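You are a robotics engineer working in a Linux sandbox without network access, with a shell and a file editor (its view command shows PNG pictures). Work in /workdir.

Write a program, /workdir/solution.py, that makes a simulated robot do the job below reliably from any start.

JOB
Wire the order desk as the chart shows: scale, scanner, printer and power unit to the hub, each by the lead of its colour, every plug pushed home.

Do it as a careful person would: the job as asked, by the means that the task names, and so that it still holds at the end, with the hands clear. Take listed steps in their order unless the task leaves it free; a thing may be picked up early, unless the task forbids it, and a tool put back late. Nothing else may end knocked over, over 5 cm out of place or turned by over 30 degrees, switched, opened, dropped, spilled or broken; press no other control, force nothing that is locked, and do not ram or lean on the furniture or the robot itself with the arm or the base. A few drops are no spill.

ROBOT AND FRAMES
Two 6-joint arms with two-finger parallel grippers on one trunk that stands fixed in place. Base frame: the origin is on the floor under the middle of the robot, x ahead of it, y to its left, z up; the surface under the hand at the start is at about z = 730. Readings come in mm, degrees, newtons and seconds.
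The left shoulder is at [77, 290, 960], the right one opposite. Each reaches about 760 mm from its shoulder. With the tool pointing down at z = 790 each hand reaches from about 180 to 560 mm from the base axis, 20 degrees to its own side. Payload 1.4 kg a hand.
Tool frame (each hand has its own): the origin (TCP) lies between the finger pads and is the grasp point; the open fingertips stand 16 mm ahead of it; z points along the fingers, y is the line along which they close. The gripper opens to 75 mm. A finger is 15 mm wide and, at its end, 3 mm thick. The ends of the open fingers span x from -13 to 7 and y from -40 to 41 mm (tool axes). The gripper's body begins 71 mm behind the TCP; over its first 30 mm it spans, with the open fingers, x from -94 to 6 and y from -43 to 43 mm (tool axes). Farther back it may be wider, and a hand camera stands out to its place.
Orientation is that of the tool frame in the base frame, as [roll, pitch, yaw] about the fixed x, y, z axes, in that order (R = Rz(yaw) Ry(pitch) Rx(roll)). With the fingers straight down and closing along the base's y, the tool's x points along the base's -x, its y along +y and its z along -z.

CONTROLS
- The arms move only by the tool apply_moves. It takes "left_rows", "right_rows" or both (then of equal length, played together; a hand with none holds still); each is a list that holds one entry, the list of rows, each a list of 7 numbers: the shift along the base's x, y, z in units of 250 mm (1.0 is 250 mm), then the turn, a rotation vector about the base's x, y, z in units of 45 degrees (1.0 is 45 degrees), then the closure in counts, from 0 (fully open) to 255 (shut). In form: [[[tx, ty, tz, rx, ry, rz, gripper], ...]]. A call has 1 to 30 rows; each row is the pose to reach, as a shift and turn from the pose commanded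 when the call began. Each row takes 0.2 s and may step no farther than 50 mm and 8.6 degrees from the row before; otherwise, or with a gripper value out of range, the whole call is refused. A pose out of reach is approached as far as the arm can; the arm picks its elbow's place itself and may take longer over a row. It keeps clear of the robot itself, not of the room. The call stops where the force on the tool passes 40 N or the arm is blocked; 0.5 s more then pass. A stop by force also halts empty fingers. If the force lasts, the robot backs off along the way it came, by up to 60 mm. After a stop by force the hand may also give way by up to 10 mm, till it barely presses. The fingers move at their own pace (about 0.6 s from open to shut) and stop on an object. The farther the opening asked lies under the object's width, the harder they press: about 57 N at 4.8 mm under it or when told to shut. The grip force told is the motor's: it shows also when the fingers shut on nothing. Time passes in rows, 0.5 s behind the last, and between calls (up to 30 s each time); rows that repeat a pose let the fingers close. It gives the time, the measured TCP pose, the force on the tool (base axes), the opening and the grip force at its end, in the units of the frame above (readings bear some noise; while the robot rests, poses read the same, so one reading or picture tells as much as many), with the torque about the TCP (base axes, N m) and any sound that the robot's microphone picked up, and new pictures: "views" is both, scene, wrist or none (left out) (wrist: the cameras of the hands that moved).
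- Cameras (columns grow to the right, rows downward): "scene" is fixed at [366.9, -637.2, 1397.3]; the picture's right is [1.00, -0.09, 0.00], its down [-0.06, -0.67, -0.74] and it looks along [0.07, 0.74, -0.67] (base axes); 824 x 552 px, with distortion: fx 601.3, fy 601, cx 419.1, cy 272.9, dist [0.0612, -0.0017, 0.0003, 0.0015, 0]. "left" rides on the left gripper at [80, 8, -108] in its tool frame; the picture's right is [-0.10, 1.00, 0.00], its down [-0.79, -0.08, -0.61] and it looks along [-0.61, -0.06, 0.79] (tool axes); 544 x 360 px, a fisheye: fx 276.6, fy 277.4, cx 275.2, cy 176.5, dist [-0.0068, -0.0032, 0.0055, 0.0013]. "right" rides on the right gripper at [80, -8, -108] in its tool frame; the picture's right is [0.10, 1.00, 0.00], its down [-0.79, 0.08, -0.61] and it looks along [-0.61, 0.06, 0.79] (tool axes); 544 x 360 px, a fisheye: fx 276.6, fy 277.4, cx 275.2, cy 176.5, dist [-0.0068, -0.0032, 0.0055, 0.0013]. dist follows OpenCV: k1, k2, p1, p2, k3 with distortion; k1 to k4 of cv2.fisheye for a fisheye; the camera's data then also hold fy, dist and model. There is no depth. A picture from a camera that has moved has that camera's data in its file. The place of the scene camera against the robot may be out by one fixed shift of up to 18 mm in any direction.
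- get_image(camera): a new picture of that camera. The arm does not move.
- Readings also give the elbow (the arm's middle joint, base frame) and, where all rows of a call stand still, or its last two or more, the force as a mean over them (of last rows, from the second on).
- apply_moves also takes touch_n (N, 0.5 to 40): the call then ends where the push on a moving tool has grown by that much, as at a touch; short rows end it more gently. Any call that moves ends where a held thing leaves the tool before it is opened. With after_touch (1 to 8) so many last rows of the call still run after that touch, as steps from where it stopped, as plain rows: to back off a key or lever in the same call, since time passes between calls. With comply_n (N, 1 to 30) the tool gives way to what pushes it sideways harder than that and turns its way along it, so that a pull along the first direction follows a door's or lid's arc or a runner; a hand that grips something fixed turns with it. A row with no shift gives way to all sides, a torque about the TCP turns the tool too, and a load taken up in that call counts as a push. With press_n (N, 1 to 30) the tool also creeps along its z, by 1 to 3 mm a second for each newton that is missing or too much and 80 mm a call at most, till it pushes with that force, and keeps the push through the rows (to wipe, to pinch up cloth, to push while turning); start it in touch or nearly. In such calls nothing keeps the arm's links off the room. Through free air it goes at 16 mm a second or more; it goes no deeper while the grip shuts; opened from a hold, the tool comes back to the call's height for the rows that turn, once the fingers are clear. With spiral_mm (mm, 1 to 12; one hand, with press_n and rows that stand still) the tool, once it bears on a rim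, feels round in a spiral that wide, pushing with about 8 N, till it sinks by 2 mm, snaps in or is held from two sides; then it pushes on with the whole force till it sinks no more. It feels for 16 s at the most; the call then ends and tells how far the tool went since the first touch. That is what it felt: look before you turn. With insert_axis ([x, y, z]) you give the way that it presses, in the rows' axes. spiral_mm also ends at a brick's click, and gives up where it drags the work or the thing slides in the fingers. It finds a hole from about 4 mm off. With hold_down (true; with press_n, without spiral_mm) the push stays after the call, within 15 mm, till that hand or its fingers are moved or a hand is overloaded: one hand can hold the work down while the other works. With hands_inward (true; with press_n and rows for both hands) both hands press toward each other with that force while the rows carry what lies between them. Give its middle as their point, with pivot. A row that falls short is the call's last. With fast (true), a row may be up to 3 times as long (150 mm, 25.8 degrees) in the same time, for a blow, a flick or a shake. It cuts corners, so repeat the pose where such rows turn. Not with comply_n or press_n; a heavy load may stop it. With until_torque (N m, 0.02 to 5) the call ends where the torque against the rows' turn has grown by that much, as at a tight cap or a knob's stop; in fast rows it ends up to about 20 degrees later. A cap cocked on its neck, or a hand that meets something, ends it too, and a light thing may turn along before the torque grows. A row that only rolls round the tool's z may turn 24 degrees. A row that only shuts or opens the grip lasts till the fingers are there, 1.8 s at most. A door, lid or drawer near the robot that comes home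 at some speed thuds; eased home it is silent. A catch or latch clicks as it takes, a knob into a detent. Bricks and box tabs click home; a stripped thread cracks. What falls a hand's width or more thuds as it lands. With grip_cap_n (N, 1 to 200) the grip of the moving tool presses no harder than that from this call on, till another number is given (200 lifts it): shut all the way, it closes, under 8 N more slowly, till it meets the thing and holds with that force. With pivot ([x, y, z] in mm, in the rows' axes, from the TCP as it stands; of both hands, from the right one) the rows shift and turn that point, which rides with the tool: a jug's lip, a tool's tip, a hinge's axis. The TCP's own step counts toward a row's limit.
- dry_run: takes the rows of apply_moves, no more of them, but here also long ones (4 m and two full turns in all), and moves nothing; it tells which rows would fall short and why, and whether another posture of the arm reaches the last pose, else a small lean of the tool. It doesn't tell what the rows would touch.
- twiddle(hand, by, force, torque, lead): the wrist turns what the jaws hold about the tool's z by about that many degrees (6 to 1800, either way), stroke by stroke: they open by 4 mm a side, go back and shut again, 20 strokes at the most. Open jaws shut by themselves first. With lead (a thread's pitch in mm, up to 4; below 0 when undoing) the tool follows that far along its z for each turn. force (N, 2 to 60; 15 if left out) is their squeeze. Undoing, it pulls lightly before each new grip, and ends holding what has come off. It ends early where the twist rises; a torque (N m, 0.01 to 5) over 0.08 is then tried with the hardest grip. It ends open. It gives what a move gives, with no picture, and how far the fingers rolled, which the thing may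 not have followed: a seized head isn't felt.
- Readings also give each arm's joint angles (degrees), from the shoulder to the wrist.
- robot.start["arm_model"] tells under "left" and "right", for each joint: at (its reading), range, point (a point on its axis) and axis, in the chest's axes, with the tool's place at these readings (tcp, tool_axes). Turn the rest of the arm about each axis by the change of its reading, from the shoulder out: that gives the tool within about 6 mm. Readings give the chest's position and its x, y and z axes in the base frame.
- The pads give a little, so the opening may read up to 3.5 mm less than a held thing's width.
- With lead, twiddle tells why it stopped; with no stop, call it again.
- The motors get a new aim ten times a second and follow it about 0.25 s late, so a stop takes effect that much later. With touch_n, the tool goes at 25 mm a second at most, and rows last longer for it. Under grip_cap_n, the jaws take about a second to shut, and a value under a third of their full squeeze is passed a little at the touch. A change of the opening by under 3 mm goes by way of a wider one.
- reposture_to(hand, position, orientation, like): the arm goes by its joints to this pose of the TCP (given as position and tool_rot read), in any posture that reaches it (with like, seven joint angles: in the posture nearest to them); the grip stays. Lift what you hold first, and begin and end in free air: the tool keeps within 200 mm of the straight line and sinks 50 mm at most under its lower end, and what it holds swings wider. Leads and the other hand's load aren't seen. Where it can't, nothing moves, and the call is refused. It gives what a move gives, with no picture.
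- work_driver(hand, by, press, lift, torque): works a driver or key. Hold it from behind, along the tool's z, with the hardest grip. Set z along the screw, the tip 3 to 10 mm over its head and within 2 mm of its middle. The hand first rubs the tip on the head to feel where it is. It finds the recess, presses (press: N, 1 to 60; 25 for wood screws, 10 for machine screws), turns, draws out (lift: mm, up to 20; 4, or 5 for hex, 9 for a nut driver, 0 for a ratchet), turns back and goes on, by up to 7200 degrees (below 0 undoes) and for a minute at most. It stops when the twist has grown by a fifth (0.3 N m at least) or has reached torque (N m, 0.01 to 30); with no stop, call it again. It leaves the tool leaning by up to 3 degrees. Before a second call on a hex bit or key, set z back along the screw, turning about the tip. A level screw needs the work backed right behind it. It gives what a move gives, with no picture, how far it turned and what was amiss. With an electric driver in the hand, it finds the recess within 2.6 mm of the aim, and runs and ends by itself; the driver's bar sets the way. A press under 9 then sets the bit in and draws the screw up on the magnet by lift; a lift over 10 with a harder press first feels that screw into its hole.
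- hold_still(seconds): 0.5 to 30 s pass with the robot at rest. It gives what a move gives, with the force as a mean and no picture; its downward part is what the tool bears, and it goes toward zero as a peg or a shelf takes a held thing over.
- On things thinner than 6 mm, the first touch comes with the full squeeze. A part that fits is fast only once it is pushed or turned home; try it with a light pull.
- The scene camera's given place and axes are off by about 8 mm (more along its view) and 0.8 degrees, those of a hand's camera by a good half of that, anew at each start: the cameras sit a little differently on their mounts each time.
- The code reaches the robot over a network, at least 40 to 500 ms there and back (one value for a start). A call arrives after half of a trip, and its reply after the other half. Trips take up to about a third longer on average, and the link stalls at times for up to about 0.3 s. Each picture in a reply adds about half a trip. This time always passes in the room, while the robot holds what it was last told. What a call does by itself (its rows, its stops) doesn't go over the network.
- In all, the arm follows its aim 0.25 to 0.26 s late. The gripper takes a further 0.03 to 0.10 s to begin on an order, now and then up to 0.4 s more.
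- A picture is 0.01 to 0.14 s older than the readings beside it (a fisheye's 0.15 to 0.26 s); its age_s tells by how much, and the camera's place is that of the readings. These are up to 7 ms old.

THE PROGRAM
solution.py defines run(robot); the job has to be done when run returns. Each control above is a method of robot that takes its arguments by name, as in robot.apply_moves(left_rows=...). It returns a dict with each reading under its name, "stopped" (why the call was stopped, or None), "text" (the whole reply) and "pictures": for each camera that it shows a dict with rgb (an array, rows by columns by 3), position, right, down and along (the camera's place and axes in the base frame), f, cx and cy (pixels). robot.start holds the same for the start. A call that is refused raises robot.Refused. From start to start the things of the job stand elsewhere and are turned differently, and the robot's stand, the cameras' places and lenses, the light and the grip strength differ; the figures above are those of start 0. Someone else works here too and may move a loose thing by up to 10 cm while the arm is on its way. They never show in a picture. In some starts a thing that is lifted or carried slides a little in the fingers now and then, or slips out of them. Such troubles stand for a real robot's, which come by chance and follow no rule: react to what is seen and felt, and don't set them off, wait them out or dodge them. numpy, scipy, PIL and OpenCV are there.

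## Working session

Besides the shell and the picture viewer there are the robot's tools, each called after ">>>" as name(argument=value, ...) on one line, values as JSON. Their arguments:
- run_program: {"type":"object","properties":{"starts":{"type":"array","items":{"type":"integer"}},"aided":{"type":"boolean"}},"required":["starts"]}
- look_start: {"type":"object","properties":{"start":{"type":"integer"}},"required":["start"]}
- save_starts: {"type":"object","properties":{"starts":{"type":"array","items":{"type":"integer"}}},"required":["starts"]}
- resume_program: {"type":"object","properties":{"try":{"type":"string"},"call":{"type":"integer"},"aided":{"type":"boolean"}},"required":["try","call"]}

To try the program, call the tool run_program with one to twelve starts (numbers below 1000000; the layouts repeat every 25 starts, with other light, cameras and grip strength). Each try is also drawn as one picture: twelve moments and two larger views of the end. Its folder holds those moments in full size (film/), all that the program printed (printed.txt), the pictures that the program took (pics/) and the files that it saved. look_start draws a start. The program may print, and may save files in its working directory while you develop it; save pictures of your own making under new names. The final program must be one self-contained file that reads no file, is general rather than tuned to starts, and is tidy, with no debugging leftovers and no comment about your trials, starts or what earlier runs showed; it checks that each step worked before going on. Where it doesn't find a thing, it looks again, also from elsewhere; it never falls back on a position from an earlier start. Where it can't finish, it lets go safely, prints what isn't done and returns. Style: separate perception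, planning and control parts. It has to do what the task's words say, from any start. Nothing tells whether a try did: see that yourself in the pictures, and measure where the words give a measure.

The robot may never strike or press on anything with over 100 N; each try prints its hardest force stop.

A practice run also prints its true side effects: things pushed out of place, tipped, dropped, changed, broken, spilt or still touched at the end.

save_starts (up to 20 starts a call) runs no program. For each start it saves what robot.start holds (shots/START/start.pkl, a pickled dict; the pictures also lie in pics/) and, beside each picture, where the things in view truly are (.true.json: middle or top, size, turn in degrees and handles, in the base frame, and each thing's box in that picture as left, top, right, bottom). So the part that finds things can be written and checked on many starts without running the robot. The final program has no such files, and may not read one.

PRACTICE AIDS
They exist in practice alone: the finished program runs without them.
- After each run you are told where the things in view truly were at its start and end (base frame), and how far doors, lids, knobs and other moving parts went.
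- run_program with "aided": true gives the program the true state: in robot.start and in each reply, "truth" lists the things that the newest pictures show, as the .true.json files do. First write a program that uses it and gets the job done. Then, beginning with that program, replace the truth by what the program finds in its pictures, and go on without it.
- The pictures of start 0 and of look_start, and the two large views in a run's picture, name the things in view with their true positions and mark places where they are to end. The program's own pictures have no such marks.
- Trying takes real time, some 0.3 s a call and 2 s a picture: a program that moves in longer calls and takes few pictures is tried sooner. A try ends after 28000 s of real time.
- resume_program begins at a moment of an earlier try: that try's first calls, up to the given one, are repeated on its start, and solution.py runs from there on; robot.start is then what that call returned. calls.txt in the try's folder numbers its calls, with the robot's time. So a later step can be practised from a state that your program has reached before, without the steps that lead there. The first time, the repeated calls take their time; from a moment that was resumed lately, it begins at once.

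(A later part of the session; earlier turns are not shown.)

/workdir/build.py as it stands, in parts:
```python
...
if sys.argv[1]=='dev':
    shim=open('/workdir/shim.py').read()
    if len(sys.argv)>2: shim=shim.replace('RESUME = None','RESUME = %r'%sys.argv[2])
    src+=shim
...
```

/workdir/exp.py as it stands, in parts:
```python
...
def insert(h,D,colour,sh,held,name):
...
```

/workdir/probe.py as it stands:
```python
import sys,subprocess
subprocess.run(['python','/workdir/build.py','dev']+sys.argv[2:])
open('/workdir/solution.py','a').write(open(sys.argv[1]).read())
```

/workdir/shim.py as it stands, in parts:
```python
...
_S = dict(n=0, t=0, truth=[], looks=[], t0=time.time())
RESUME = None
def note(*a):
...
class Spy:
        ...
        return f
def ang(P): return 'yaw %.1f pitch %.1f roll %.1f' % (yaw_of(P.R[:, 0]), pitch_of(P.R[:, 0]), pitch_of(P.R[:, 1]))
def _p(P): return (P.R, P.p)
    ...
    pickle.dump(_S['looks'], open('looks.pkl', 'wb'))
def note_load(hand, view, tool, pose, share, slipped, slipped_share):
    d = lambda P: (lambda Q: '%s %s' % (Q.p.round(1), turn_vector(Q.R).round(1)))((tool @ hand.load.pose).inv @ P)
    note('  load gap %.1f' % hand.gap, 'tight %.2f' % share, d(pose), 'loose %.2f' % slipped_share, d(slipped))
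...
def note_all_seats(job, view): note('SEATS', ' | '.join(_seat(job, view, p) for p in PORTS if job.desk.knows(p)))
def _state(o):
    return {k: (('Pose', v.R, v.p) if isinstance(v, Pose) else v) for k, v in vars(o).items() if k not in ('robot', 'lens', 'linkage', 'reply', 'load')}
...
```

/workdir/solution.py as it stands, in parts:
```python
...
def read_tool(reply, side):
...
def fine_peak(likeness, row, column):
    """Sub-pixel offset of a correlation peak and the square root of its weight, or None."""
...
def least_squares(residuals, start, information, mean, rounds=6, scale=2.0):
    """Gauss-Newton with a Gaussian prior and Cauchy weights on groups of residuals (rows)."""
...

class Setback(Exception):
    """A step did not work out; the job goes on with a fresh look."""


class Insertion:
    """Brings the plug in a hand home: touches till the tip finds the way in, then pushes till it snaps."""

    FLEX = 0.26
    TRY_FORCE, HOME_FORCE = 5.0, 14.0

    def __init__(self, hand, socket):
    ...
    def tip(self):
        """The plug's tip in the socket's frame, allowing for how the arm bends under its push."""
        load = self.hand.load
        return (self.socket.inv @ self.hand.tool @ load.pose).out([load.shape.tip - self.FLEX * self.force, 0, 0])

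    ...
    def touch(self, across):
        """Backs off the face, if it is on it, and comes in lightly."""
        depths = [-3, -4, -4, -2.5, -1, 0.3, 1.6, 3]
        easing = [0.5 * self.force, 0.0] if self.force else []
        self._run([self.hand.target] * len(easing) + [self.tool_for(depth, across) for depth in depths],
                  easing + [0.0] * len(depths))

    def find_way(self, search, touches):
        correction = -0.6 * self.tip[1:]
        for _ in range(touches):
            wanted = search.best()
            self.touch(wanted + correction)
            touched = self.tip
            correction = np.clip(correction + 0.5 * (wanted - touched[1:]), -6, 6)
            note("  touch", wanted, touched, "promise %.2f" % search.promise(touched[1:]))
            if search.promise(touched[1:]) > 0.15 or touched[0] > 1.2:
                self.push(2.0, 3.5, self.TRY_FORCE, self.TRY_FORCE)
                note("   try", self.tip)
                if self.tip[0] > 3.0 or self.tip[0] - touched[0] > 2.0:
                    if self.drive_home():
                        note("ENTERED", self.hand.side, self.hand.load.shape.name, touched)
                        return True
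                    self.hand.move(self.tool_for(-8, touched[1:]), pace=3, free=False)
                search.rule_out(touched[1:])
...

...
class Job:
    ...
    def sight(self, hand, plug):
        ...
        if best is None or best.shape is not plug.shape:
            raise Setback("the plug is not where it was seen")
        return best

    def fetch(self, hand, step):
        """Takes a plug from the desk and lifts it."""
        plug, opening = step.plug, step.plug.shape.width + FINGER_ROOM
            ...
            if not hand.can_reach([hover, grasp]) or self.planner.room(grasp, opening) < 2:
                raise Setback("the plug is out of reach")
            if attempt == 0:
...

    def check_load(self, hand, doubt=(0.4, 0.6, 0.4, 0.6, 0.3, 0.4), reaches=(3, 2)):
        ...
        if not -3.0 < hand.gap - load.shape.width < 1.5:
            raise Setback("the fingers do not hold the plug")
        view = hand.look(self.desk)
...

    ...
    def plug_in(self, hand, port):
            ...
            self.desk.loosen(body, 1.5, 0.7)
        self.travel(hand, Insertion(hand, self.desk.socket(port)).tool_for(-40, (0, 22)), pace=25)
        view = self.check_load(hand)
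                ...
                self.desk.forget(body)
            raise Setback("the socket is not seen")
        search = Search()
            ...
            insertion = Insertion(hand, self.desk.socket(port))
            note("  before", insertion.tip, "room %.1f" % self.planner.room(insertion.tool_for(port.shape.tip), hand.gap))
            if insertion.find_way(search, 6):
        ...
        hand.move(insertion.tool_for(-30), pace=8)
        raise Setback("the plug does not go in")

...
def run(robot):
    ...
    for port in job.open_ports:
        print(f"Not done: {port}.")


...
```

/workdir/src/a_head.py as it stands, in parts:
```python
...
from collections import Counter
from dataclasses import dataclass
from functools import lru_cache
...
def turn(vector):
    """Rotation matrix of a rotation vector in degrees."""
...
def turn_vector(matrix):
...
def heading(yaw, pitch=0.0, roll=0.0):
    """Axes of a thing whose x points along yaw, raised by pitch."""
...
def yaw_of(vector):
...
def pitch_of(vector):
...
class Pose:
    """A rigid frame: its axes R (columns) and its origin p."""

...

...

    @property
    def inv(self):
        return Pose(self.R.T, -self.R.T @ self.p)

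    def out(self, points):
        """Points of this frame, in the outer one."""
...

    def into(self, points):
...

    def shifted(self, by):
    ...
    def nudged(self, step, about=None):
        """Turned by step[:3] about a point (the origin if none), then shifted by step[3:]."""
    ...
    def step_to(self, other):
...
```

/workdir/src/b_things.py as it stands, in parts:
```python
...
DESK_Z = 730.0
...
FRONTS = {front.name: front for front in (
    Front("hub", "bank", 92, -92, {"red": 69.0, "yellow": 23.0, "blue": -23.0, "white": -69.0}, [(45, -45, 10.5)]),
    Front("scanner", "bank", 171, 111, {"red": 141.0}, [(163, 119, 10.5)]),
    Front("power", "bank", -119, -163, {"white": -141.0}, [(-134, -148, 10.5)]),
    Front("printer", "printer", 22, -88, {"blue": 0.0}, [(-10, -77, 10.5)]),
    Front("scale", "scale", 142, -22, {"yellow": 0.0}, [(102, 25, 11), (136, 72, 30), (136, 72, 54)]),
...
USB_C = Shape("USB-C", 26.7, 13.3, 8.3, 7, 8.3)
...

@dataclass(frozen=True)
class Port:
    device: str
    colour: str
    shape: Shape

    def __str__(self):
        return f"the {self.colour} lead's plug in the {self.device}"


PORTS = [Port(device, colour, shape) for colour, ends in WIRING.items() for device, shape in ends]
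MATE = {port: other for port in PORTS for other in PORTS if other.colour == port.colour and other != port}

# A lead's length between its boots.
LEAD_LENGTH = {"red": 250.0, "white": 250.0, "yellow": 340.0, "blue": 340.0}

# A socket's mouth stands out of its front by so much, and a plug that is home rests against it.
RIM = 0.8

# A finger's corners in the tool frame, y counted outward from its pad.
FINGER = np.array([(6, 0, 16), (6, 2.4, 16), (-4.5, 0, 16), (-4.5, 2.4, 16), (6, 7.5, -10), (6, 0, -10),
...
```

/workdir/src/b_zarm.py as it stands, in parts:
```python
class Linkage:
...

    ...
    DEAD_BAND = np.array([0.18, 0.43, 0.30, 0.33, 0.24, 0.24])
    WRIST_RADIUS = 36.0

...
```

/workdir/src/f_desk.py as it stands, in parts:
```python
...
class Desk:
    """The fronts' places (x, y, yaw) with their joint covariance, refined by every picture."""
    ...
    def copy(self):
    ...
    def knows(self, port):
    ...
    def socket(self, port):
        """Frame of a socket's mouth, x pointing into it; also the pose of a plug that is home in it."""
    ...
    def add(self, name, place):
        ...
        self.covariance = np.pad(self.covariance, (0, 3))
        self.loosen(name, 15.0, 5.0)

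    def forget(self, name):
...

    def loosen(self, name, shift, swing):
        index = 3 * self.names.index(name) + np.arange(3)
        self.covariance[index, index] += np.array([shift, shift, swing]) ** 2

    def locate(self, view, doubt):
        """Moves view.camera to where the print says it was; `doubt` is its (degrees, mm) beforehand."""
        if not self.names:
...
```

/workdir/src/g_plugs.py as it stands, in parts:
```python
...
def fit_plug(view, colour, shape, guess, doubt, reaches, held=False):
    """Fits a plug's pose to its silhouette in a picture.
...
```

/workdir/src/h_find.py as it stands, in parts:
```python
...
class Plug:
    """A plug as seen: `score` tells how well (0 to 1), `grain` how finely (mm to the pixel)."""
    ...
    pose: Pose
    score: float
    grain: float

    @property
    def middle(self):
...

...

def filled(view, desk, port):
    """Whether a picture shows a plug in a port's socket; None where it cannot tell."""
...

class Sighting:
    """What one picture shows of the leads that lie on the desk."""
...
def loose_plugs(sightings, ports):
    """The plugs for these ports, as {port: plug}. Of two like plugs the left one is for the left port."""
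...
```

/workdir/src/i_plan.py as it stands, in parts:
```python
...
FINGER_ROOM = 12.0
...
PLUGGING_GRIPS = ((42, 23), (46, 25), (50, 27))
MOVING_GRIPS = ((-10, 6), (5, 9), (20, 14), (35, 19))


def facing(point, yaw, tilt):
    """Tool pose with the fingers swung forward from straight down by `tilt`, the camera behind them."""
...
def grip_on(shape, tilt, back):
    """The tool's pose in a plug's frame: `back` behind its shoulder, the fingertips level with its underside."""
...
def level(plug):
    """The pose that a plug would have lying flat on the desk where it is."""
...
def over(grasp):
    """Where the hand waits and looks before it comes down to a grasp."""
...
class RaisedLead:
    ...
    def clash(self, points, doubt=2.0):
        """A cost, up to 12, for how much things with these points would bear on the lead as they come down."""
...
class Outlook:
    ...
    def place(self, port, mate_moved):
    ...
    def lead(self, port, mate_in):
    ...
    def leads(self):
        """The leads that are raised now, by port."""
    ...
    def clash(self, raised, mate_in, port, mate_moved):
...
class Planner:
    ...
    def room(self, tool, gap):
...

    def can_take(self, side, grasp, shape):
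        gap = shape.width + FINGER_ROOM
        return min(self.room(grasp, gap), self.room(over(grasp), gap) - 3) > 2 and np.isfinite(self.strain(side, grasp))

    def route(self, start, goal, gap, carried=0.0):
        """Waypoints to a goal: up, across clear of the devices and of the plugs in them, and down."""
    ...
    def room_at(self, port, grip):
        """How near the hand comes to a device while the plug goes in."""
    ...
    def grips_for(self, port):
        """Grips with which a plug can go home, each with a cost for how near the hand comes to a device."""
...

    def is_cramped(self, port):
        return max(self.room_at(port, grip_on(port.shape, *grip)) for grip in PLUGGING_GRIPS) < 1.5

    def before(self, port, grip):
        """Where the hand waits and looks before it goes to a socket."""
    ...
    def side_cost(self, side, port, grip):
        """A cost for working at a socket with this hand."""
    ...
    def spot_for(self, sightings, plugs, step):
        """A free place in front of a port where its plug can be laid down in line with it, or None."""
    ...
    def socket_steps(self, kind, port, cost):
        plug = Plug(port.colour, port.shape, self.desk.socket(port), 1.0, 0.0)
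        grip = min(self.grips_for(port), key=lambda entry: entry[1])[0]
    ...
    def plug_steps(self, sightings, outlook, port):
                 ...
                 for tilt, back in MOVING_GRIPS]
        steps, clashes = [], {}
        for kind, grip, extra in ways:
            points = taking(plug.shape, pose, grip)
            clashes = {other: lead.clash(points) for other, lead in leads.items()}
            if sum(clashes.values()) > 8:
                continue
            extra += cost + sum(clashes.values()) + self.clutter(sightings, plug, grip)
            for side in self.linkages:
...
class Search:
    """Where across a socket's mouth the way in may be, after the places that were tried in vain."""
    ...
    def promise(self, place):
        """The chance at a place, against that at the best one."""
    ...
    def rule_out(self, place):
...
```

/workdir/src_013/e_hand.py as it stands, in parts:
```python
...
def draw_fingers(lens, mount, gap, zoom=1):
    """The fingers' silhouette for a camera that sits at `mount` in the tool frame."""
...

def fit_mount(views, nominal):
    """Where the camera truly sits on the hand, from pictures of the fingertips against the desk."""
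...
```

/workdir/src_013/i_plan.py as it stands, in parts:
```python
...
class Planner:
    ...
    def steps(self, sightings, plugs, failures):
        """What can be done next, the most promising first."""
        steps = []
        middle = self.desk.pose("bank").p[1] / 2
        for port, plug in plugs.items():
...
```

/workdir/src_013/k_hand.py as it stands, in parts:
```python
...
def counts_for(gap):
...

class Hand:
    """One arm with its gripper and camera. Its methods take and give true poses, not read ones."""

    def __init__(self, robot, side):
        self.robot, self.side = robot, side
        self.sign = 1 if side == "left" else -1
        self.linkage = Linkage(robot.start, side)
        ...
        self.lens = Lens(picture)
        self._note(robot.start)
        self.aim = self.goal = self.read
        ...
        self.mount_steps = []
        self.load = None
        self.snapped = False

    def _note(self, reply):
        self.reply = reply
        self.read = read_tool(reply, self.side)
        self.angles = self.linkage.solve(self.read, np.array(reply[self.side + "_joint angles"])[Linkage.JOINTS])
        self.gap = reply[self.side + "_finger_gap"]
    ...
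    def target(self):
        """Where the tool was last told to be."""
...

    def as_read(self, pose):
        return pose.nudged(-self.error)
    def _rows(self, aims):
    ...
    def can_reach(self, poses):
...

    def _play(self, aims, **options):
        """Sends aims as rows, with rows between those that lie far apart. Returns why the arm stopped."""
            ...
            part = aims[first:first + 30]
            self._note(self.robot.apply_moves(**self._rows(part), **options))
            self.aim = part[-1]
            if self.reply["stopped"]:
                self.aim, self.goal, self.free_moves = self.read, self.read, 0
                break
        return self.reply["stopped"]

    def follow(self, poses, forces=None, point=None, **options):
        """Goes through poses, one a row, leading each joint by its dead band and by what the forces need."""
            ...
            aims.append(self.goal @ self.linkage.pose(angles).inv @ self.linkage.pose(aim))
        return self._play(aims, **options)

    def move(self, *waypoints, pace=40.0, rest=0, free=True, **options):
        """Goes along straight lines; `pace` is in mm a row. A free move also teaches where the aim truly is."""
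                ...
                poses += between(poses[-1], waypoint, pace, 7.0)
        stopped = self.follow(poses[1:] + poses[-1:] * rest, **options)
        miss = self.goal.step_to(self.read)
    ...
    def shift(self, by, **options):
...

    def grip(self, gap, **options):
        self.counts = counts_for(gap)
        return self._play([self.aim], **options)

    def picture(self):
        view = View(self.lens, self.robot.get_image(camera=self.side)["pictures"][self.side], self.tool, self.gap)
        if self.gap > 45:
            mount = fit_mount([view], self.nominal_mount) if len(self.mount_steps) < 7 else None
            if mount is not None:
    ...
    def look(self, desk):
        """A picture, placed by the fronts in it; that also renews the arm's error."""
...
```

View /workdir/start0/pics/000_scene.png

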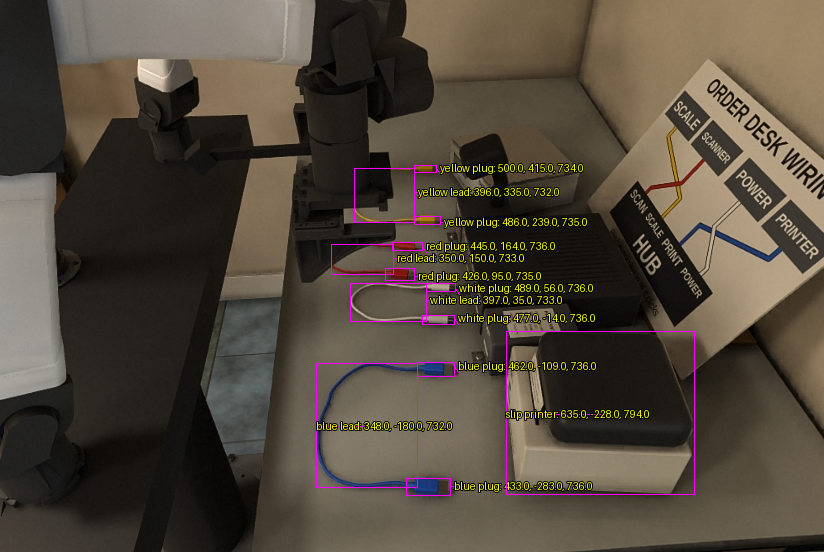

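```bash
cd /workdir && python - <<'E'
import re
p='src/k_hand.py';s=open(p).read()
s=s.replace('''class Hand:
    """One arm with its gripper and camera. Its methods take and give true poses, not read ones."""

    def __init__(self, robot, side):
        self.robot, self.side = robot, side
''','''class Setback(Exception):
    """A step did not work out; the job goes on with a fresh look."""


class Hand:
    """One arm with its gripper and camera. Its methods take and give true poses, not read ones."""

    def __init__(self, robot, side, sounds):
        self.robot, self.side, self.sounds = robot, side, sounds
''')
s=s.replace('''        self.load = None
        self.snapped = False

    def _note(self, reply):
        self.reply = reply
        self.read = read_tool(reply, self.side)
''','''        self.load = self.taken = None

    def _call(self, control, **arguments):
        reply = getattr(self.robot, control)(**arguments)
        for line in reply.get("text", "").splitlines():
            if line.startswith("heard:"):
                self.sounds.update(snap=line.count("snap"), pop=line.count("pop"))
        return reply

    def _take_readings(self, reply):
        self.read = read_tool(reply, self.side)
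''').replace("self._note(robot.start)","self._take_readings(robot.start)")
s=re.sub(r'        self.snapped = getattr.*\n','',s)
s=s.replace('''    def as_read(self, pose):''','''    @property
    def holds(self):
        return self.load is not None and -3.0 < self.gap - self.load.shape.width < 1.5

    def as_read(self, pose):''')
s=re.sub(r'    def can_reach.*\n.*\n\n','',s)
s=s.replace('''            self._note(self.robot.apply_moves(**self._rows(part), **options))
            self.aim = part[-1]
            if self.reply["stopped"]:
                self.aim, self.goal, self.free_moves = self.read, self.read, 0
                break
        return self.reply["stopped"]
''','''            reply = self._call("apply_moves", **self._rows(part))
            self._take_readings(reply)
            self.aim = part[-1]
            if reply["stopped"]:
                self.aim, self.goal, self.free_moves = self.read, self.read, 0
            if reply["stopped"] or "leant on" in reply["text"]:
                return "the arm touches something" if "leant on" in reply["text"] else reply["stopped"]
        return None
''')
s=s.replace("def _play(self, aims, **options):","def _play(self, aims):").replace("point=None, **options):","point=None):").replace("self._play(aims, **options)","self._play(aims)")
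s=s.replace("free=True, **options):","free=True):").replace("* rest, **options)","* rest)")
s=s.replace('''    def grip(self, gap, **options):
        self.counts = counts_for(gap)
        return self._play([self.aim], **options)
''','''    def grip(self, gap):
        self.counts = counts_for(gap)
        self._play([self.aim])
''')
s=s.replace('self.robot.get_image(camera=self.side)','self._call("get_image", camera=self.side)')
s=s.replace('fit_mount([view], self.nominal_mount)','fit_mount(view, self.nominal_mount)')
open(p,'w').write(s)

p='src/e_hand.py';s=open(p).read()
a=s.index('def fit_mount')
s=s[:a]+'''def fit_mount(view, nominal):
    """Where the camera truly sits on the hand, from a picture of the fingertips against the desk."""
    mount, lens = nominal, view.lens
    tips = np.array([[6, sign * (view.gap / 2 + 1.2), 12] for sign in (-1, 1)])
    for reach in (26, 4, 3):
        drawn = cv2.resize(draw_fingers(lens, mount, view.gap, 4).astype(np.float32),
                           (lens.width, lens.height), interpolation=cv2.INTER_AREA)
        drawn = cv2.GaussianBlur(1 - drawn, (0, 0), 0.8)
        pixels = lens.pixel(mount.into(tips))
        for pixel in pixels:
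            x, y = np.round(pixel).astype(int)
            window = view.bright[y - 14 - reach:y + 15 + reach, x - 12 - reach:x + 13 + reach]
            likeness = cv2.matchTemplate(window, drawn[y - 14:y + 15, x - 12:x + 13], cv2.TM_CCOEFF_NORMED)
            row, column = np.unravel_index(np.argmax(likeness), likeness.shape)
            peak = fine_peak(likeness, row, column) if likeness.max() > 0.75 else None
            if peak is None:
                return None
            pixel += peak[0] + [column - reach, row - reach]
        step, _ = least_squares(lambda x: (lens.pixel(nominal.nudged(x).into(tips)) - pixels) / 0.3,
                                nominal.step_to(mount), np.diag(1 / np.repeat([0.3, 4.0], 3) ** 2), np.zeros(6),
                                rounds=12, scale=10.0 if reach > 6 else 2.0)
        mount = nominal.nudged(step)
    return mount
'''
open(p,'w').write(s)

p='src/b_zarm.py';s=open(p).read();s=s.replace("WRIST_RADIUS = 36.0","WRIST_RADIUS = 30.0");open(p,'w').write(s)

p='src/i_plan.py';s=open(p).read()
s=s.replace('''    def is_cramped(self, port):
        return max(self.room_at(port, grip_on(port.shape, *grip)) for grip in PLUGGING_GRIPS) < 1.5
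''','''    def is_cramped(self, port):
        return not any(self.room_at(port, grip) > 1.5 and np.isfinite(self.side_cost(side, port, grip))
                       for grip, _ in self.grips_for(port) for side in self.linkages)
''')
s=s.replace('''    def can_take(self, side, grasp, shape):
        gap = shape.width + FINGER_ROOM
        return min(self.room(grasp, gap), self.room(over(grasp), gap) - 3) > 2 and''','''    def can_take(self, side, grasp, shape, margin=2.0):
        gap = shape.width + FINGER_ROOM
        return min(self.room(grasp, gap), self.room(over(grasp), gap) - 3) > margin and''')
s=s.replace("steps, clashes = [], {}\n","steps = []\n").replace('''            clashes = {other: lead.clash(points) for other, lead in leads.items()}
            if sum(clashes.values()) > 8:
                continue
            extra += cost + sum(clashes.values()) +''','''            clash = sum(lead.clash(points) for lead in leads.values())
            if clash > 8:
                continue
            extra += cost + clash +''')
open(p,'w').write(s)

p='src/h_find.py';s=open(p).read()
s=s.replace('''class Sighting:''','''def find_seated(view, desk, port):
    """The plug in a port's socket, which may stand out of it, or None."""
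    fits = [fit_plug(view, port.colour, port.shape, desk.socket(port) @ Pose(None, [-out, 0, 0]), (0.5, 1, 1, 3, 0.7, 0.7), (3, 2))
            for out in (0, 4, 8)]
    pose, share = max(fits, key=lambda fit: fit[1])
    return Plug(port.colour, port.shape, pose, share) if share > 0.45 else None


class Sighting:''')
open(p,'w').write(s)
p='src/g_plugs.py';s=open(p).read()
s=s.replace("    score: float\n    grain: float\n","    score: float = 1.0\n    grain: float = 0.0\n");open(p,'w').write(s)
p='src/i_plan.py';s=open(p).read();s=s.replace("self.desk.socket(port), 1.0, 0.0)","self.desk.socket(port))");open(p,'w').write(s)
p='src/a_head.py';s=open(p).read();s=s.replace("from dataclasses import dataclass","from dataclasses import dataclass, replace");open(p,'w').write(s)
E
cat > src/l_job.py <<'E'


# ======================================================================================
# Control: a plug at its socket
# ======================================================================================

class Insertion:
    """Works the plug in a hand along a socket's axis. The arm is soft, so forces are set by leading its joints."""

    FLEX = 0.26
    TRY_FORCE, HOME_FORCE = 5.0, 14.0

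    def __init__(self, hand, socket):
        self.hand, self.socket = hand, socket
        self.force = 0.0
        self.face = -0.2
        self.search = Search()
        self.sounds_before = hand.sounds.copy()

    def heard(self, sound):
        return self.hand.sounds[sound] > self.sounds_before[sound]

    @property
    def tip(self):
        """The plug's tip in the socket's frame, allowing for how the arm bends under its push."""
        load = self.hand.load
        return (self.socket.inv @ self.hand.tool @ load.pose).out([load.shape.tip - self.FLEX * self.force, 0, 0])

    def tool_for(self, depth, across=(0.0, 0.0)):
        load = self.hand.load
        return self.socket @ Pose(None, [depth - load.shape.tip, *across]) @ load.pose.inv

    def _run(self, poses, forces):
        """Each force is in the socket's axes, or a number for one along the way in."""
        forces = np.array([(force, 0, 0) if np.isscalar(force) else force for force in forces], float)
        point = self.hand.load.pose.out([self.hand.load.shape.tip, 0, 0])
        stopped = self.hand.follow(poses, forces @ self.socket.R.T, point)
        self.force = 0.0 if stopped else forces[-1, 0]
        if not self.heard("snap"):
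            if not self.hand.holds:
                raise Setback("the plug has left the fingers")
            if stopped and "blocked" not in stopped:
                raise Setback(stopped)

    def push(self, *forces):
        tip = self.tip
        self._run([self.tool_for(tip[0] + 1, tip[1:] * (abs(self.force) < 1))] * len(forces), forces)

    def relax(self):
        if self.force:
            self.push(*(self.force * share for share in (0.6, 0.3, 0.1, 0.0)))

    def touch(self, across):
        """Backs off the face, if it is on it, and comes in lightly."""
        depths = self.face + np.array([-4.8, -5.8, -5.8, -4.3, -2.8, -1.3, 0.2, 1.7])
        easing = [0.5 * self.force, 0.0] if self.force else []
        self._run([self.hand.target] * len(easing) + [self.tool_for(depth, across) for depth in depths],
                  easing + [0.0] * len(depths))
        if self.tip[0] < -6:
            raise Setback("something is in the hand's way")

    def find_way(self, touches):
        """Touches till the tip goes in, and then drives it home. Tells whether it has snapped in."""
        correction = -0.6 * self.tip[1:]
        for _ in range(touches):
            wanted = self.search.best()
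            self.touch(wanted + correction)
            touched = self.tip
            correction = np.clip(correction + 0.5 * (wanted - touched[1:]), -6, 6)
            note("  touch", wanted, touched, "promise %.2f" % self.search.promise(touched[1:]))
            if self.search.promise(touched[1:]) < 0.15 and touched[0] < self.face - 0.5:
                continue
            self.push(2.0, 3.5, self.TRY_FORCE, self.TRY_FORCE)
            tried = self.tip
            note("   try", tried)
            if tried[0] > self.face + 1.2 or tried[0] > touched[0] + 2.0 or self.heard("snap"):
                if self.drive_home():
                    note("ENTERED", self.hand.side, self.hand.load.shape.name, touched)
                    return True
                self.face = min(max(self.face, tried[0] - 0.5), 2.5)
                self.hand.move(self.tool_for(-10, touched[1:]), pace=3, free=False)
            self.search.rule_out(touched[1:])
        self.relax()
        return False

    def drive_home(self):
        """Pushes, rocking a little, for as long as the plug goes deeper. Tells whether it has snapped in."""
        self.push(7.0, 9.0, 10.5, 12.0, 13.0, self.HOME_FORCE)
        note("   home", self.tip, self.heard("snap"))
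        for force in self.HOME_FORCE + np.array([0.0, 1.5, 3.0]):
            depth = self.tip[0]
            if self.heard("snap") or depth < self.face + 0.7:
                break
            self.push(8.0, 12.0, (force, 1.5, 0), (force, 0, 1.5), (force, -1.5, 0), (force, 0, -1.5), force + 1.5, force + 1.5)
            note("   rock", self.tip, self.heard("snap"))
            if self.tip[0] < min(depth + 0.5, self.hand.load.shape.tip - 4):
                break
        if self.heard("snap"):
            self.push(*np.linspace(max(self.force, 6.0), self.HOME_FORCE, 4))
            note("   again", self.tip)
        self.relax()
        note("   relaxed", self.tip)
        return self.heard("snap")

    def pull_out(self):
        """Pulls harder and harder till the plug comes. Tells whether it has."""
        for force in (6.0, 10.0, 14.0, 17.0):
            self.push(*np.linspace(self.force, -force, 4))
            note("   pull", force, self.tip, self.heard("pop"))
            if self.heard("pop") or self.tip[0] < self.hand.load.shape.tip - 7:
                self.force = 0.0
                self.hand.move(self.tool_for(-20), pace=3, free=False)
                return self.tip[0] < -8
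        self.relax()
        return False


# ======================================================================================
# Control: handling plugs
# ======================================================================================

class Worker:
    """Carries out the planner's steps with two hands."""

    RETREAT = np.array([-22.0, 0.0, 34.0])

    def __init__(self, robot, desk):
        self.desk = desk
        self.sounds = Counter()
        self.hands = {side: Hand(robot, side, self.sounds) for side in ("left", "right")}
        self.planner = Planner(desk, {side: hand.linkage for side, hand in self.hands.items()})
        self.slips = Counter()

    def park(self, hand, y):
        goal = facing([310, hand.sign * y, DESK_Z + 140], 0, 15)
        return hand.move(*self.planner.route(hand.target, goal, hand.gap))

    def travel(self, hand, goal, pace=40.0):
        """Goes to a pose over the desk, after the other hand has made way."""
        other = self.hands["right" if hand.side == "left" else "left"]
        aside = np.clip(other.sign * goal.p[1] + 350, 120, 500)
        stopped = other.sign * other.target.p[1] < aside - 50 and self.park(other, aside)
        carried = 40.0 if hand.load is not None else 0.0
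        stopped = stopped or hand.move(*self.planner.route(hand.target, goal, hand.gap, carried), pace=pace, rest=1)
        if stopped:
            raise Setback(stopped)

    def look_from(self, station):
        hand = self.hands[station.side]
        point = self.desk.pose("bank").out([-station.back, station.left, 140])
        hand.counts = counts_for(75)
        self.travel(hand, facing([max(point[0], 290), *point[1:]], station.yaw, station.tilt))
        return hand.look(self.desk)

    def sight(self, hand, plug):
        """A loose plug again, from above it."""
        view = hand.look(self.desk)
        near = [other for other in Sighting(view, self.desk, [plug.colour]).plugs
                if np.linalg.norm(other.middle - plug.middle) < 30]
        note("  sight", [(other.shape.name, round(float(other.score), 2), other.middle - plug.middle) for other in near])
        best = max(near, key=lambda other: other.score + 0.08 * (other.shape is plug.shape), default=None)
        best = best or refound(view, plug, 3.0)
        if best is None or best.shape is not plug.shape:
            raise Setback("the plug is not where it was seen")
        return best

    def close_on(self, hand, plug, grip):
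        """Shuts the fingers, which square the plug between them, and finds its place there."""
        hand.grip(0)
        hand.load = replace(plug, pose=hand.tool.inv @ plug.pose)
        if not hand.holds:
            raise Setback("the fingers do not hold the plug")
        view = hand.look(self.desk)
        tool = view.camera @ hand.mount.inv
        placed = tool.inv @ plug.pose
        squared = Pose(grip.R.T @ turn([0, turn_vector(grip.R @ placed.R)[1], 0]), placed.p * [1, 0, 1])
        pose, share = fit_plug(view, plug.colour, plug.shape, tool @ squared, (0.5, 1, 1, 1.2, 0.8, 0.7), (5, 3, 2), held=True)
        hand.load.pose = hand.taken = tool.inv @ pose
        note_taken(hand, grip, squared, share)

    def fetch(self, hand, step):
        """Takes a plug from the desk and lifts it."""
        plug = step.plug
        hand.counts = counts_for(plug.shape.width + FINGER_ROOM)
        self.travel(hand, over(level(plug) @ step.grip))
        for _ in range(3):
            plug = self.sight(hand, plug)
            grasp = level(plug) @ step.grip
            if not self.planner.can_take(hand.side, grasp, plug.shape, margin=0.0):
                raise Setback("the plug is out of reach")
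            off = hand.tool.step_to(over(grasp))
            if np.linalg.norm(off[:3]) < 9 and np.linalg.norm(off[3:]) < 16:
                break
            hand.move(over(grasp), pace=15, rest=1)
        stopped = hand.move(grasp.shifted([0, 0, 16]), pace=12) or hand.move(grasp.shifted([0, 0, 7]), pace=5)
        if not stopped:
            closer = refound(hand.look(self.desk), plug, 1.5)
            note("  closer", closer and (round(closer.score, 2), level(plug).into(level(closer).p)))
            plug = closer or plug
            grasp = level(plug) @ step.grip
            hand.move(grasp.shifted([0, 0, -0.6]), pace=2, free=False)
        note("  down", level(plug).into(hand.tool.p) - step.grip.p, "pitch %.1f" % pitch_of(plug.pose.R[:, 0]))
        if hand.tool.p[2] > grasp.p[2] + 6:
            hand.move(over(grasp), pace=12)
            raise Setback("the fingers do not get down to the plug")
        self.close_on(hand, replace(plug, pose=level(plug)), step.grip)
        hand.shift([0, 0, 20], pace=8)

    def take_hold(self, hand, step):
        """Grips a plug that is in its socket."""
        hand.counts = counts_for(step.port.shape.width + FINGER_ROOM)
        self.travel(hand, (step.plug.pose @ step.grip).shifted(self.RETREAT))
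        plug = find_seated(hand.look(self.desk), self.desk, step.port)
        if plug is None:
            raise Setback("the plug is not seen in its socket")
        grasp = plug.pose @ step.grip
        hand.move(grasp.shifted(0.4 * self.RETREAT), pace=8)
        hand.move(grasp, pace=4, rest=1)
        if np.linalg.norm(hand.tool.p - grasp.p) > 6:
            hand.shift(self.RETREAT, pace=12)
            raise Setback("the fingers do not get to the plug")
        self.close_on(hand, plug, step.grip)

    def check_load(self, hand, port):
        """Looks whether the plug still sits in the fingers as it was taken, and renews its place there."""
        if not hand.holds:
            raise Setback("the plug has left the fingers")
        view = hand.look(self.desk)
        tool, load = view.camera @ hand.mount.inv, hand.load
        taken = tool @ hand.taken
        pose, share = fit_plug(view, load.colour, load.shape, taken, (0.5, 3, 0.7, 0.3, 0.4, 0.6), (3, 2), held=True)
        slid, slid_share = fit_plug(view, load.colour, load.shape, taken, (0.5, 1, 0.7, 4, 0.5, 4), (10, 6, 3, 2), held=True)
        rear = np.array([-load.shape.length, 0, 0])
        moved = np.linalg.norm(taken.into(pose.out(rear)) - rear)
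        note_load(hand, taken, pose, share, slid, slid_share, moved)
        if slid_share > share + 0.15 or share < 0.45 or moved > 1.3:
            self.slips[port] += 1
            if slid_share > share:
                pose, load.pose = slid, tool.inv @ slid
            if self.slips[port] <= 2 or max(share, slid_share) < 0.35:
                raise Setback("the plug has slid in the fingers")
        load.pose = tool.inv @ pose
        return view

    def let_go(self, hand):
        hand.grip(min(max(hand.gap, hand.load.shape.width) + FINGER_ROOM, 75))
        hand.load = hand.taken = None
        on_desk = hand.tool.p[2] < DESK_Z + 30
        hand.move(over(hand.target) if on_desk else hand.target.shifted(self.RETREAT), pace=12, rest=1)

    def lay_down(self, hand, spot):
        tool = spot @ hand.load.pose.inv
        self.travel(hand, tool.shifted([0, 0, 20]), pace=25)
        hand.look(self.desk)
        hand.move(tool.shifted([0, 0, 7]), pace=6)
        hand.move(tool.shifted([0, 0, 1]), pace=2, free=False)
        self.let_go(hand)

    def face_socket(self, hand, port):
        """Brings the plug before its socket, and makes sure of the socket's place."""
        body = FRONTS[port.device].body
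        for _ in range(3):
            goal = self.planner.before(port, hand.load.pose.inv)
            self.travel(hand, goal, pace=25)
            self.desk.loosen(body, 1.5, 0.7)
            view = self.check_load(hand, port)
            if view.located and body != "bank" and view.good.get(port.device, 0) < 4:
                self.desk.forget(body)
            if not view.located or not self.desk.knows(port):
                break
            if np.linalg.norm(self.planner.before(port, hand.load.pose.inv).p - goal.p) < 30:
                return
        raise Setback("the socket is not seen")

    def plug_in(self, hand, step):
        port = step.port
        off = (step.grip @ hand.load.pose).p
        if (abs(off[0]) > 4.5 or off[2] < -2.5) and self.slips[port] < 2:
            self.slips[port] += 1
            raise Setback("the plug sits badly in the fingers")
        self.face_socket(hand, port)
        insertion = Insertion(hand, self.desk.socket(port))
        try:
            for _ in range(3):
                hand.move(insertion.tool_for(-10), pace=10, rest=1)
                self.check_load(hand, port)
                insertion.socket = self.desk.socket(port)
                note("  before", insertion.tip, "room %.1f" % self.planner.room(insertion.tool_for(port.shape.tip), hand.gap))
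                if insertion.find_way(5):
                    self.desk.seated.add(port)
                    self.let_go(hand)
                    note_seat(self, hand, port)
                    return
                self.desk.loosen(FRONTS[port.device].body, 1.0, 0.5)
            raise Setback("the plug does not go in")
        except Setback:
            hand.move(insertion.tool_for(min(insertion.tip[0], 0) - 25), pace=5, free=False)
            raise

    def carry_out(self, step):
        hand = self.hands[step.side]
        if step.kind in ("plug", "move"):
            self.fetch(hand, step)
        else:
            self.take_hold(hand, step)
        if step.kind == "plug":
            self.plug_in(hand, step)
        elif step.kind == "press":
            Insertion(hand, self.desk.socket(step.port)).drive_home()
            self.let_go(hand)
        else:
            if step.kind == "unplug":
                if not Insertion(hand, self.desk.socket(step.port)).pull_out():
                    raise Setback("the plug does not come out")
                self.desk.seated.discard(step.port)
            self.lay_down(hand, step.spot)

    def shove_scale(self):
        """Slides the scale a finger's width to the left, with the shut fingers on its front."""
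        hand, left, way = self.hands["left"], 108.0, heading(23)[:, 0]

        def tool(depth):
            return self.desk.pose("scale") @ facing([0, left, 52] + depth * way, 0, 62) @ Pose(None, [0, 0, -16])

        hand.counts = counts_for(0)
        self.travel(hand, tool(-27))
        hand.look(self.desk)
        hand.move(tool(-9), pace=5, rest=1)
        poses = [tool(depth) for depth in (-4, -4, -4, -2, 0, 2, 4, 6, 8, 10)]
        forces = np.outer([4, 8, 11, 13, 14, 15, 15, 15, 15, 15], self.desk.pose("scale").R @ way)
        if not hand.follow(poses, forces, [0, 0, 16]):
            hand.follow(poses[-1:] * 4, np.outer([0.6, 0.3, 0.1, 0], forces[-1]), [0, 0, 16])
        hand.move(tool(-32), pace=8)
        self.desk.forget("scale")


# ======================================================================================
# Control: the job
# ======================================================================================

class Job:
    """Looks, plans one step, carries it out, and looks again."""

    MOST_STEPS = 45
    MOST_SHOVES = 2

    def __init__(self, robot):
        self.desk = Desk()
        self.worker = Worker(robot, self.desk)
        self.planner = self.worker.planner
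        self.sightings = {}
        self.failures = Counter()
        self.contrary = Counter()
        self.suspects = []
        self.shoves = 0

    @property
    def open_ports(self):
        return [port for port in PORTS if port not in self.desk.seated]

    @property
    def plugs(self):
        return loose_plugs(self.sightings.values(), self.open_ports)

    @property
    def all_latched(self):
        """Whether the snaps and pops that were heard account for every plug in a socket."""
        return self.worker.sounds["snap"] - self.worker.sounds["pop"] >= len(self.desk.seated)

    def find_bank(self):
        for y, tilt, z in ((150, 0, 880), (120, 22, 870), (220, 30, 850), (120, 35, 830)):
            for hand in self.worker.hands.values():
                hand.move(facing([290 + tilt, hand.sign * y, z], 0, tilt), rest=1)
                hand.look(self.desk)
            if "bank" in self.desk.names:
                return True
        return False

    def inspect(self, view):
        """Brings what is known of the sockets into line with the pictures, once two of them agree."""
        for port in filter(self.desk.knows, PORTS):
            seen = filled(view, self.desk, port)
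            if seen is not None:
                self.contrary[port] = 0 if seen == (port in self.desk.seated) else self.contrary[port] + 1
                note_contrary(self, port, seen)
            if self.contrary[port] >= 2:
                self.contrary[port] = 0
                self.desk.seated ^= {port}
                self.suspects.insert(0, port)
                self.sightings.clear()

    def next_station(self):
        """A station that is due for a look: one near the work that is left, or one that may show what is missing."""
        plugs, bank = self.plugs, self.desk.pose("bank")
        missing = [port for port in PORTS if not self.desk.knows(port) or self.contrary[port]
                   or (port not in self.desk.seated and port not in plugs)]
        work = [bank.into(self.desk.socket(port).p)[1] for port in filter(self.desk.knows, self.open_ports or PORTS)]
        for station in STATIONS + OTHER_STATIONS:
            near = station in STATIONS and any(abs(left - station.left) < 130 for left in work)
            if station not in self.sightings and (near or any(map(station.may_show, missing))):
                return station
        return None

    def survey(self):
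        for _ in range(2 * len(STATIONS + OTHER_STATIONS)):
            station = self.next_station()
            if station is None:
                break
            view = self.worker.look_from(station)
            self.inspect(view)
            self.sightings[station] = Sighting(view, self.desk)

    def disturb(self, *points):
        """Forgets what was seen near the places where something has been moved."""
        sides = self.desk.pose("bank").into(np.array(points))[:, 1]
        self.sightings = {station: sighting for station, sighting in self.sightings.items()
                          if not sides.min() - 260 < station.left < sides.max() + 260}

    def next_step(self):
        self.suspects = [port for port in self.suspects if port in self.desk.seated and not self.all_latched]
        for port in filter(self.desk.knows, self.suspects):
            self.suspects.remove(port)
            return min(self.planner.socket_steps("press", port, 0.0), key=lambda step: step.cost)
        return self.planner.next_step(list(self.sightings.values()), self.plugs, self.failures)

    def recover(self, hand, step):
        """After a setback: lays down what the hand has lifted, and lets go."""
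        if hand.holds and hand.tool.p[2] > DESK_Z + 30 and step.port not in self.desk.seated:
            spot = step.spot
            if spot is None and self.desk.knows(step.port):
                spot = self.planner.spot_for(list(self.sightings.values()), self.plugs, replace(step, grip=hand.load.pose.inv))
            self.worker.lay_down(hand, spot or level(step.plug))
        elif hand.load is not None:
            self.worker.let_go(hand)

    def attempt(self, step):
        hand, pops = self.worker.hands[step.side], self.worker.sounds["pop"]
        note_step(self, step)
        try:
            self.worker.carry_out(step)
        except Setback as setback:
            print(f"Setback with {step.port}: {setback}.")
            note("SETBACK", setback)
            self.recover(hand, step)
        finally:
            self.failures[step.key] += step.kind != "plug" or step.port not in self.desk.seated
            self.disturb(step.plug.middle, hand.tool.p)
            if self.worker.sounds["pop"] > pops:
                self.suspects = sorted(filter(self.desk.knows, self.desk.seated), key=lambda port: (
                    np.linalg.norm(self.desk.socket(port).p - step.plug.middle) - 100 * (port == MATE[step.port])))

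    def advance(self):
        """One round of looking and acting. Tells whether there was something to do."""
        checkpoint(self)
        self.survey()
        note_plugs(self)
        if SCALE_PORT in self.open_ports and self.desk.knows(SCALE_PORT) and self.shoves < self.MOST_SHOVES \
                and self.planner.is_cramped(SCALE_PORT):
            note("STEP shove")
            self.shoves += 1
            self.disturb(self.desk.socket(SCALE_PORT).p)
            self.worker.shove_scale()
            return True
        step = self.next_step()
        if step is not None:
            self.attempt(step)
        return step is not None

    def clear_hands(self):
        for hand in self.worker.hands.values():
            if hand.load is not None:
                self.worker.let_go(hand)
            self.worker.park(hand, max(hand.sign * hand.target.p[1], 200))

    def run(self):
        if not self.find_bank():
            return
        idle = 0
        for _ in range(self.MOST_STEPS):
            try:
                idle = 0 if self.advance() else idle + 1
            except Setback as setback:
                print(f"Setback: {setback}.")
                note("SETBACK outside", setback)
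                self.clear_hands()
            if idle and (idle > 2 or not self.open_ports):
                break
            if idle:
                self.sightings.clear()
        note_all_seats(self)
        self.clear_hands()


def run(robot):
    robot = Spy(robot)
    job = Job(robot)
    job = resumed(job, robot)
    try:
        job.run()
    except robot.Refused as refusal:
        print(f"The robot refused a move: {refusal}")
        job.clear_hands()
    for port in job.open_ports:
        print(f"Not done: {port}.")
    if not job.all_latched:
        print("Not sure: one plug may not be fully home.")
    elif not job.open_ports:
        print("All eight plugs are home.")
E
python - <<'E'
p='/workdir/src/h_find.py';s=open(p).read()
s=s.replace('''def filled(view''','''def refound(view, plug, doubt):
    """A lying plug as a new picture shows it, within about `doubt` mm of where it was; or None."""
    pose, share = fit_plug(view, plug.colour, plug.shape, plug.pose, (2, 1, 2 * doubt, doubt, doubt, 0.3), (2 + 2 * doubt, 3, 2))
    return replace(plug, pose=pose, score=share) if share > 0.65 else None


def filled(view''')
open(p,'w').write(s)
p='/workdir/src/i_plan.py';s=open(p).read()
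s=s.replace('''def facing(point''','''@dataclass(frozen=True)
class Station:
    """A place to look from, by how far it lies to the left of the hub's middle and back from its front."""
    side: str
    left: float
    back: float = 150.0
    tilt: float = 18.0
    yaw: float = 0.0

    def may_show(self, port):
        return self.left > -100 if port.colour in ("red", "yellow") else self.left < 100


STATIONS = (Station("left", 110), Station("left", 300), Station("right", -70), Station("right", -260))
OTHER_STATIONS = (Station("left", 200, 175, 10, 20), Station("right", -170, 175, 10, -15), Station("left", 20, 175, 10),
                  Station("right", 30, 175, 10, -10), Station("left", 390, 175, 10), Station("right", -350, 175, 10),
                  Station("left", 260, 130, 25, 20), Station("right", -120, 130, 5, 20), Station("left", 160, 130, 5, -20))


def facing(point''').replace("(35, 19))\n\n\n@data","(35, 19))\n\n\n@data")
open(p,'w').write(s)
p='/workdir/src/b_things.py';s=open(p).read()
s=s.replace('''other != port}
''','''other != port}
SCALE_PORT = Port("scale", "yellow", USB_C)
''')
open(p,'w').write(s)
p='/workdir/src/f_desk.py';s=open(p).read()
s=s.replace('''        self.loosen(name, 15.0, 5.0)
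''','''        self.covariance[-3:, -3:] = np.diag([15.0, 15.0, 5.0]) ** 2
''').replace('''    def loosen(self, name, shift, swing):
        index = 3 * self.names.index(name) + np.arange(3)
        self.covariance[index, index] += np.array([shift, shift, swing]) ** 2
''','''    def loosen(self, name, shift, swing):
        """Allows for a device having slid a little. The bank is screwed down."""
        if name != "bank":
            index = 3 * self.names.index(name) + np.arange(3)
            self.covariance[index, index] += np.array([shift, shift, swing]) ** 2
''')
open(p,'w').write(s)
p='/workdir/shim.py';s=open(p).read()
a=s.index('def note_load');b=s.index('def _state')
s=s[:a]+'''def _d(Q): return '%s %s' % (Q.p.round(1), turn_vector(Q.R).round(1))
def _nm(q): return '%s/%s' % (q.colour[0], q.device[:3])
def _tilt(g): return 90 + pitch_of(g.R[:, 2]) if g.R[0, 2] > 0 else -90 - pitch_of(g.R[:, 2])
def note_taken(hand, grip, squared, share):
    note('  taken gap %.1f share %.2f' % (hand.gap, share), 'vs plan', _d(grip @ hand.taken), 'vs guess', _d(squared.inv @ hand.taken))
def note_load(hand, taken, pose, share, slid, slid_share, moved):
    note('  load gap %.1f' % hand.gap, 'tight %.2f' % share, _d(taken.inv @ pose), 'moved %.1f' % moved, 'loose %.2f' % slid_share, _d(taken.inv @ slid))
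def note_options(steps):
    best = {}
    for s in sorted(steps, key=lambda s: s.cost): best.setdefault((s.kind, s.port), s)
    note(' options', ' '.join('%s:%s:%s%.0f=%.1f' % (s.kind[0], _nm(s.port), s.side[0], _tilt(s.grip), s.cost) for s in list(best.values())[:10]))
def note_step(job, step):
    note('STEP #%d t=%.0f real=%.0f' % (_S['n'], _S['t'], time.time() - _S['t0']), step.kind, _nm(step.port), step.side, 'tilt %.0f' % _tilt(step.grip), 'cost %.1f' % step.cost,
         step.plug.middle.round(0), 'yaw %.0f' % yaw_of(step.plug.pose.R[:, 0]), 'SPOT %s' % step.spot.p.round(0) if step.spot is not None else '')
def note_plugs(job):
    plugs = job.plugs
    note('PLUGS', ' '.join('%s(%d,%d|%d|%.2f)' % (_nm(q), *p.middle[:2], yaw_of(p.pose.R[:, 0]), p.score) for q, p in plugs.items()), 'missing', [_nm(q) for q in job.open_ports if q not in plugs])
    note(' map', job.desk.names, job.desk.places.round(1).tolist())
def note_contrary(job, port, seen):
    if job.contrary[port]: note('CONTRARY #%d' % _S['n'], _nm(port), seen)
def _seat(desk, view, port):
    P = find_seated(view, desk, port)
    return '%s %s' % (_nm(port), P and '%s %.2f' % (desk.socket(port).into(P.pose.p).round(1), P.score))
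def note_seat(worker, hand, port): note('SEAT', _seat(worker.desk, hand.look(worker.desk), port))
def note_all_seats(job):
    for s in job.sightings.values(): note('SEATS', ' | '.join(_seat(job.desk, s.view, p) for p in PORTS if job.desk.knows(p) and filled(s.view, job.desk, p) is not None))
    note('END t=%.0f real=%.0f' % (_S['t'], time.time() - _S['t0']), dict(job.worker.sounds), [_nm(p) for p in job.open_ports])
def _state(o):
    return {k: (('Pose', v.R, v.p) if isinstance(v, Pose) else v) for k, v in vars(o).items() if k not in ('robot', 'lens', 'linkage', 'load', 'sounds')}
def checkpoint(job):
    d = job.desk
    pickle.dump(dict(hands={s: _state(h) for s, h in job.worker.hands.items()}, desk=(d.names, d.places, d.covariance, [PORTS.index(p) for p in d.seated]), n=_S['n'],
        sounds=dict(job.worker.sounds), shoves=job.shoves), open('ck_%d.pkl' % _S['n'], 'wb'))
    note('CHECKPOINT', _S['n'])
def resumed(job, robot):
    if RESUME:
        c = RESUME; _S['n'] = c['n']
        for s, h in job.worker.hands.items():
            for k, v in c['hands'][s].items(): setattr(h, k, Pose(v[1], v[2]) if isinstance(v, tuple) and v[0] == 'Pose' else v)
        d = job.desk; d.names, d.places, d.covariance = c['desk'][:3]; d.seated.update(PORTS[i] for i in c['desk'][3])
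        job.worker.sounds.update(c['sounds']); job.shoves = c['shoves']
        job.find_bank = lambda: True
    return job
'''
open(p,'w').write(s)
p='/workdir/build.py';s=open(p).read()
s=s.replace("""shim=shim.replace('RESUME = None','RESUME = %r'%sys.argv[2])""","""shim=shim.replace('RESUME = None','RESUME = pickle.loads(%r)'%open(sys.argv[2],'rb').read())""")
open(p,'w').write(s)
E
python build.py dev && python -m pyflakes solution.py 2>&1 | head; cat src/k_hand.py | sed -n 1,75p
```

```text
2118 lines
python3.13: No module named pyflakes


# ======================================================================================
# Control: one arm
# ======================================================================================

def counts_for(gap):
    return float(np.clip(255.0 * (1 - gap / 75.0), 0, 255))


class Setback(Exception):
    """A step did not work out; the job goes on with a fresh look."""


class Hand:
    """One arm with its gripper and camera. Its methods take and give true poses, not read ones."""

    def __init__(self, robot, side, sounds):
        self.robot, self.side, self.sounds = robot, side, sounds
        self.sign = 1 if side == "left" else -1
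        self.linkage = Linkage(robot.start, side)
        picture = robot.start["pictures"][side]
        self.lens = Lens(picture)
        self._take_readings(robot.start)
        self.aim = self.goal = self.read
        self.free_moves = 0
        self.counts = 0.0
        self.error = np.zeros(6)
        self.fixed_at = None
        self.nominal_mount = self.mount = self.read.inv @ read_camera(picture)
        self.mount_steps = []
        self.load = self.taken = None

    def _call(self, control, **arguments):
        reply = getattr(self.robot, control)(**arguments)
        for line in reply.get("text", "").splitlines():
            if line.startswith("heard:"):
                self.sounds.update(snap=line.count("snap"), pop=line.count("pop"))
        return reply

    def _take_readings(self, reply):
        self.read = read_tool(reply, self.side)
        self.angles = self.linkage.solve(self.read, np.array(reply[self.side + "_joint angles"])[Linkage.JOINTS])
        self.gap = reply[self.side + "_finger_gap"]

    @property
    def tool(self):
        return self.read.nudged(self.error)

    @property
    def target(self):
        """Where the tool was last told to be."""
        return self.goal.nudged(self.error)

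    @property
    def holds(self):
        return self.load is not None and -3.0 < self.gap - self.load.shape.width < 1.5

    def as_read(self, pose):
        return pose.nudged(-self.error)

    def _rows(self, aims):
        rows = [[*map(float, step[3:] / 250), *map(float, step[:3] / 45), self.counts] for step in map(self.aim.step_to, aims)]
        return {self.side + "_rows": [rows]}

    def _play(self, aims):
        """Sends aims as rows, with rows between those that lie far apart. Returns why the arm stopped."""
        aims = [pose for start, end in zip([self.aim] + aims, aims) for pose in between(start, end, 48, 8.3)]
        for first in range(0, len(aims), 30):
            part = aims[first:first + 30]
            reply = self._call("apply_moves", **self._rows(part))
            self._take_readings(reply)
            self.aim = part[-1]
            if reply["stopped"]:
                self.aim, self.goal, self.free_moves = self.read, self.read, 0
```

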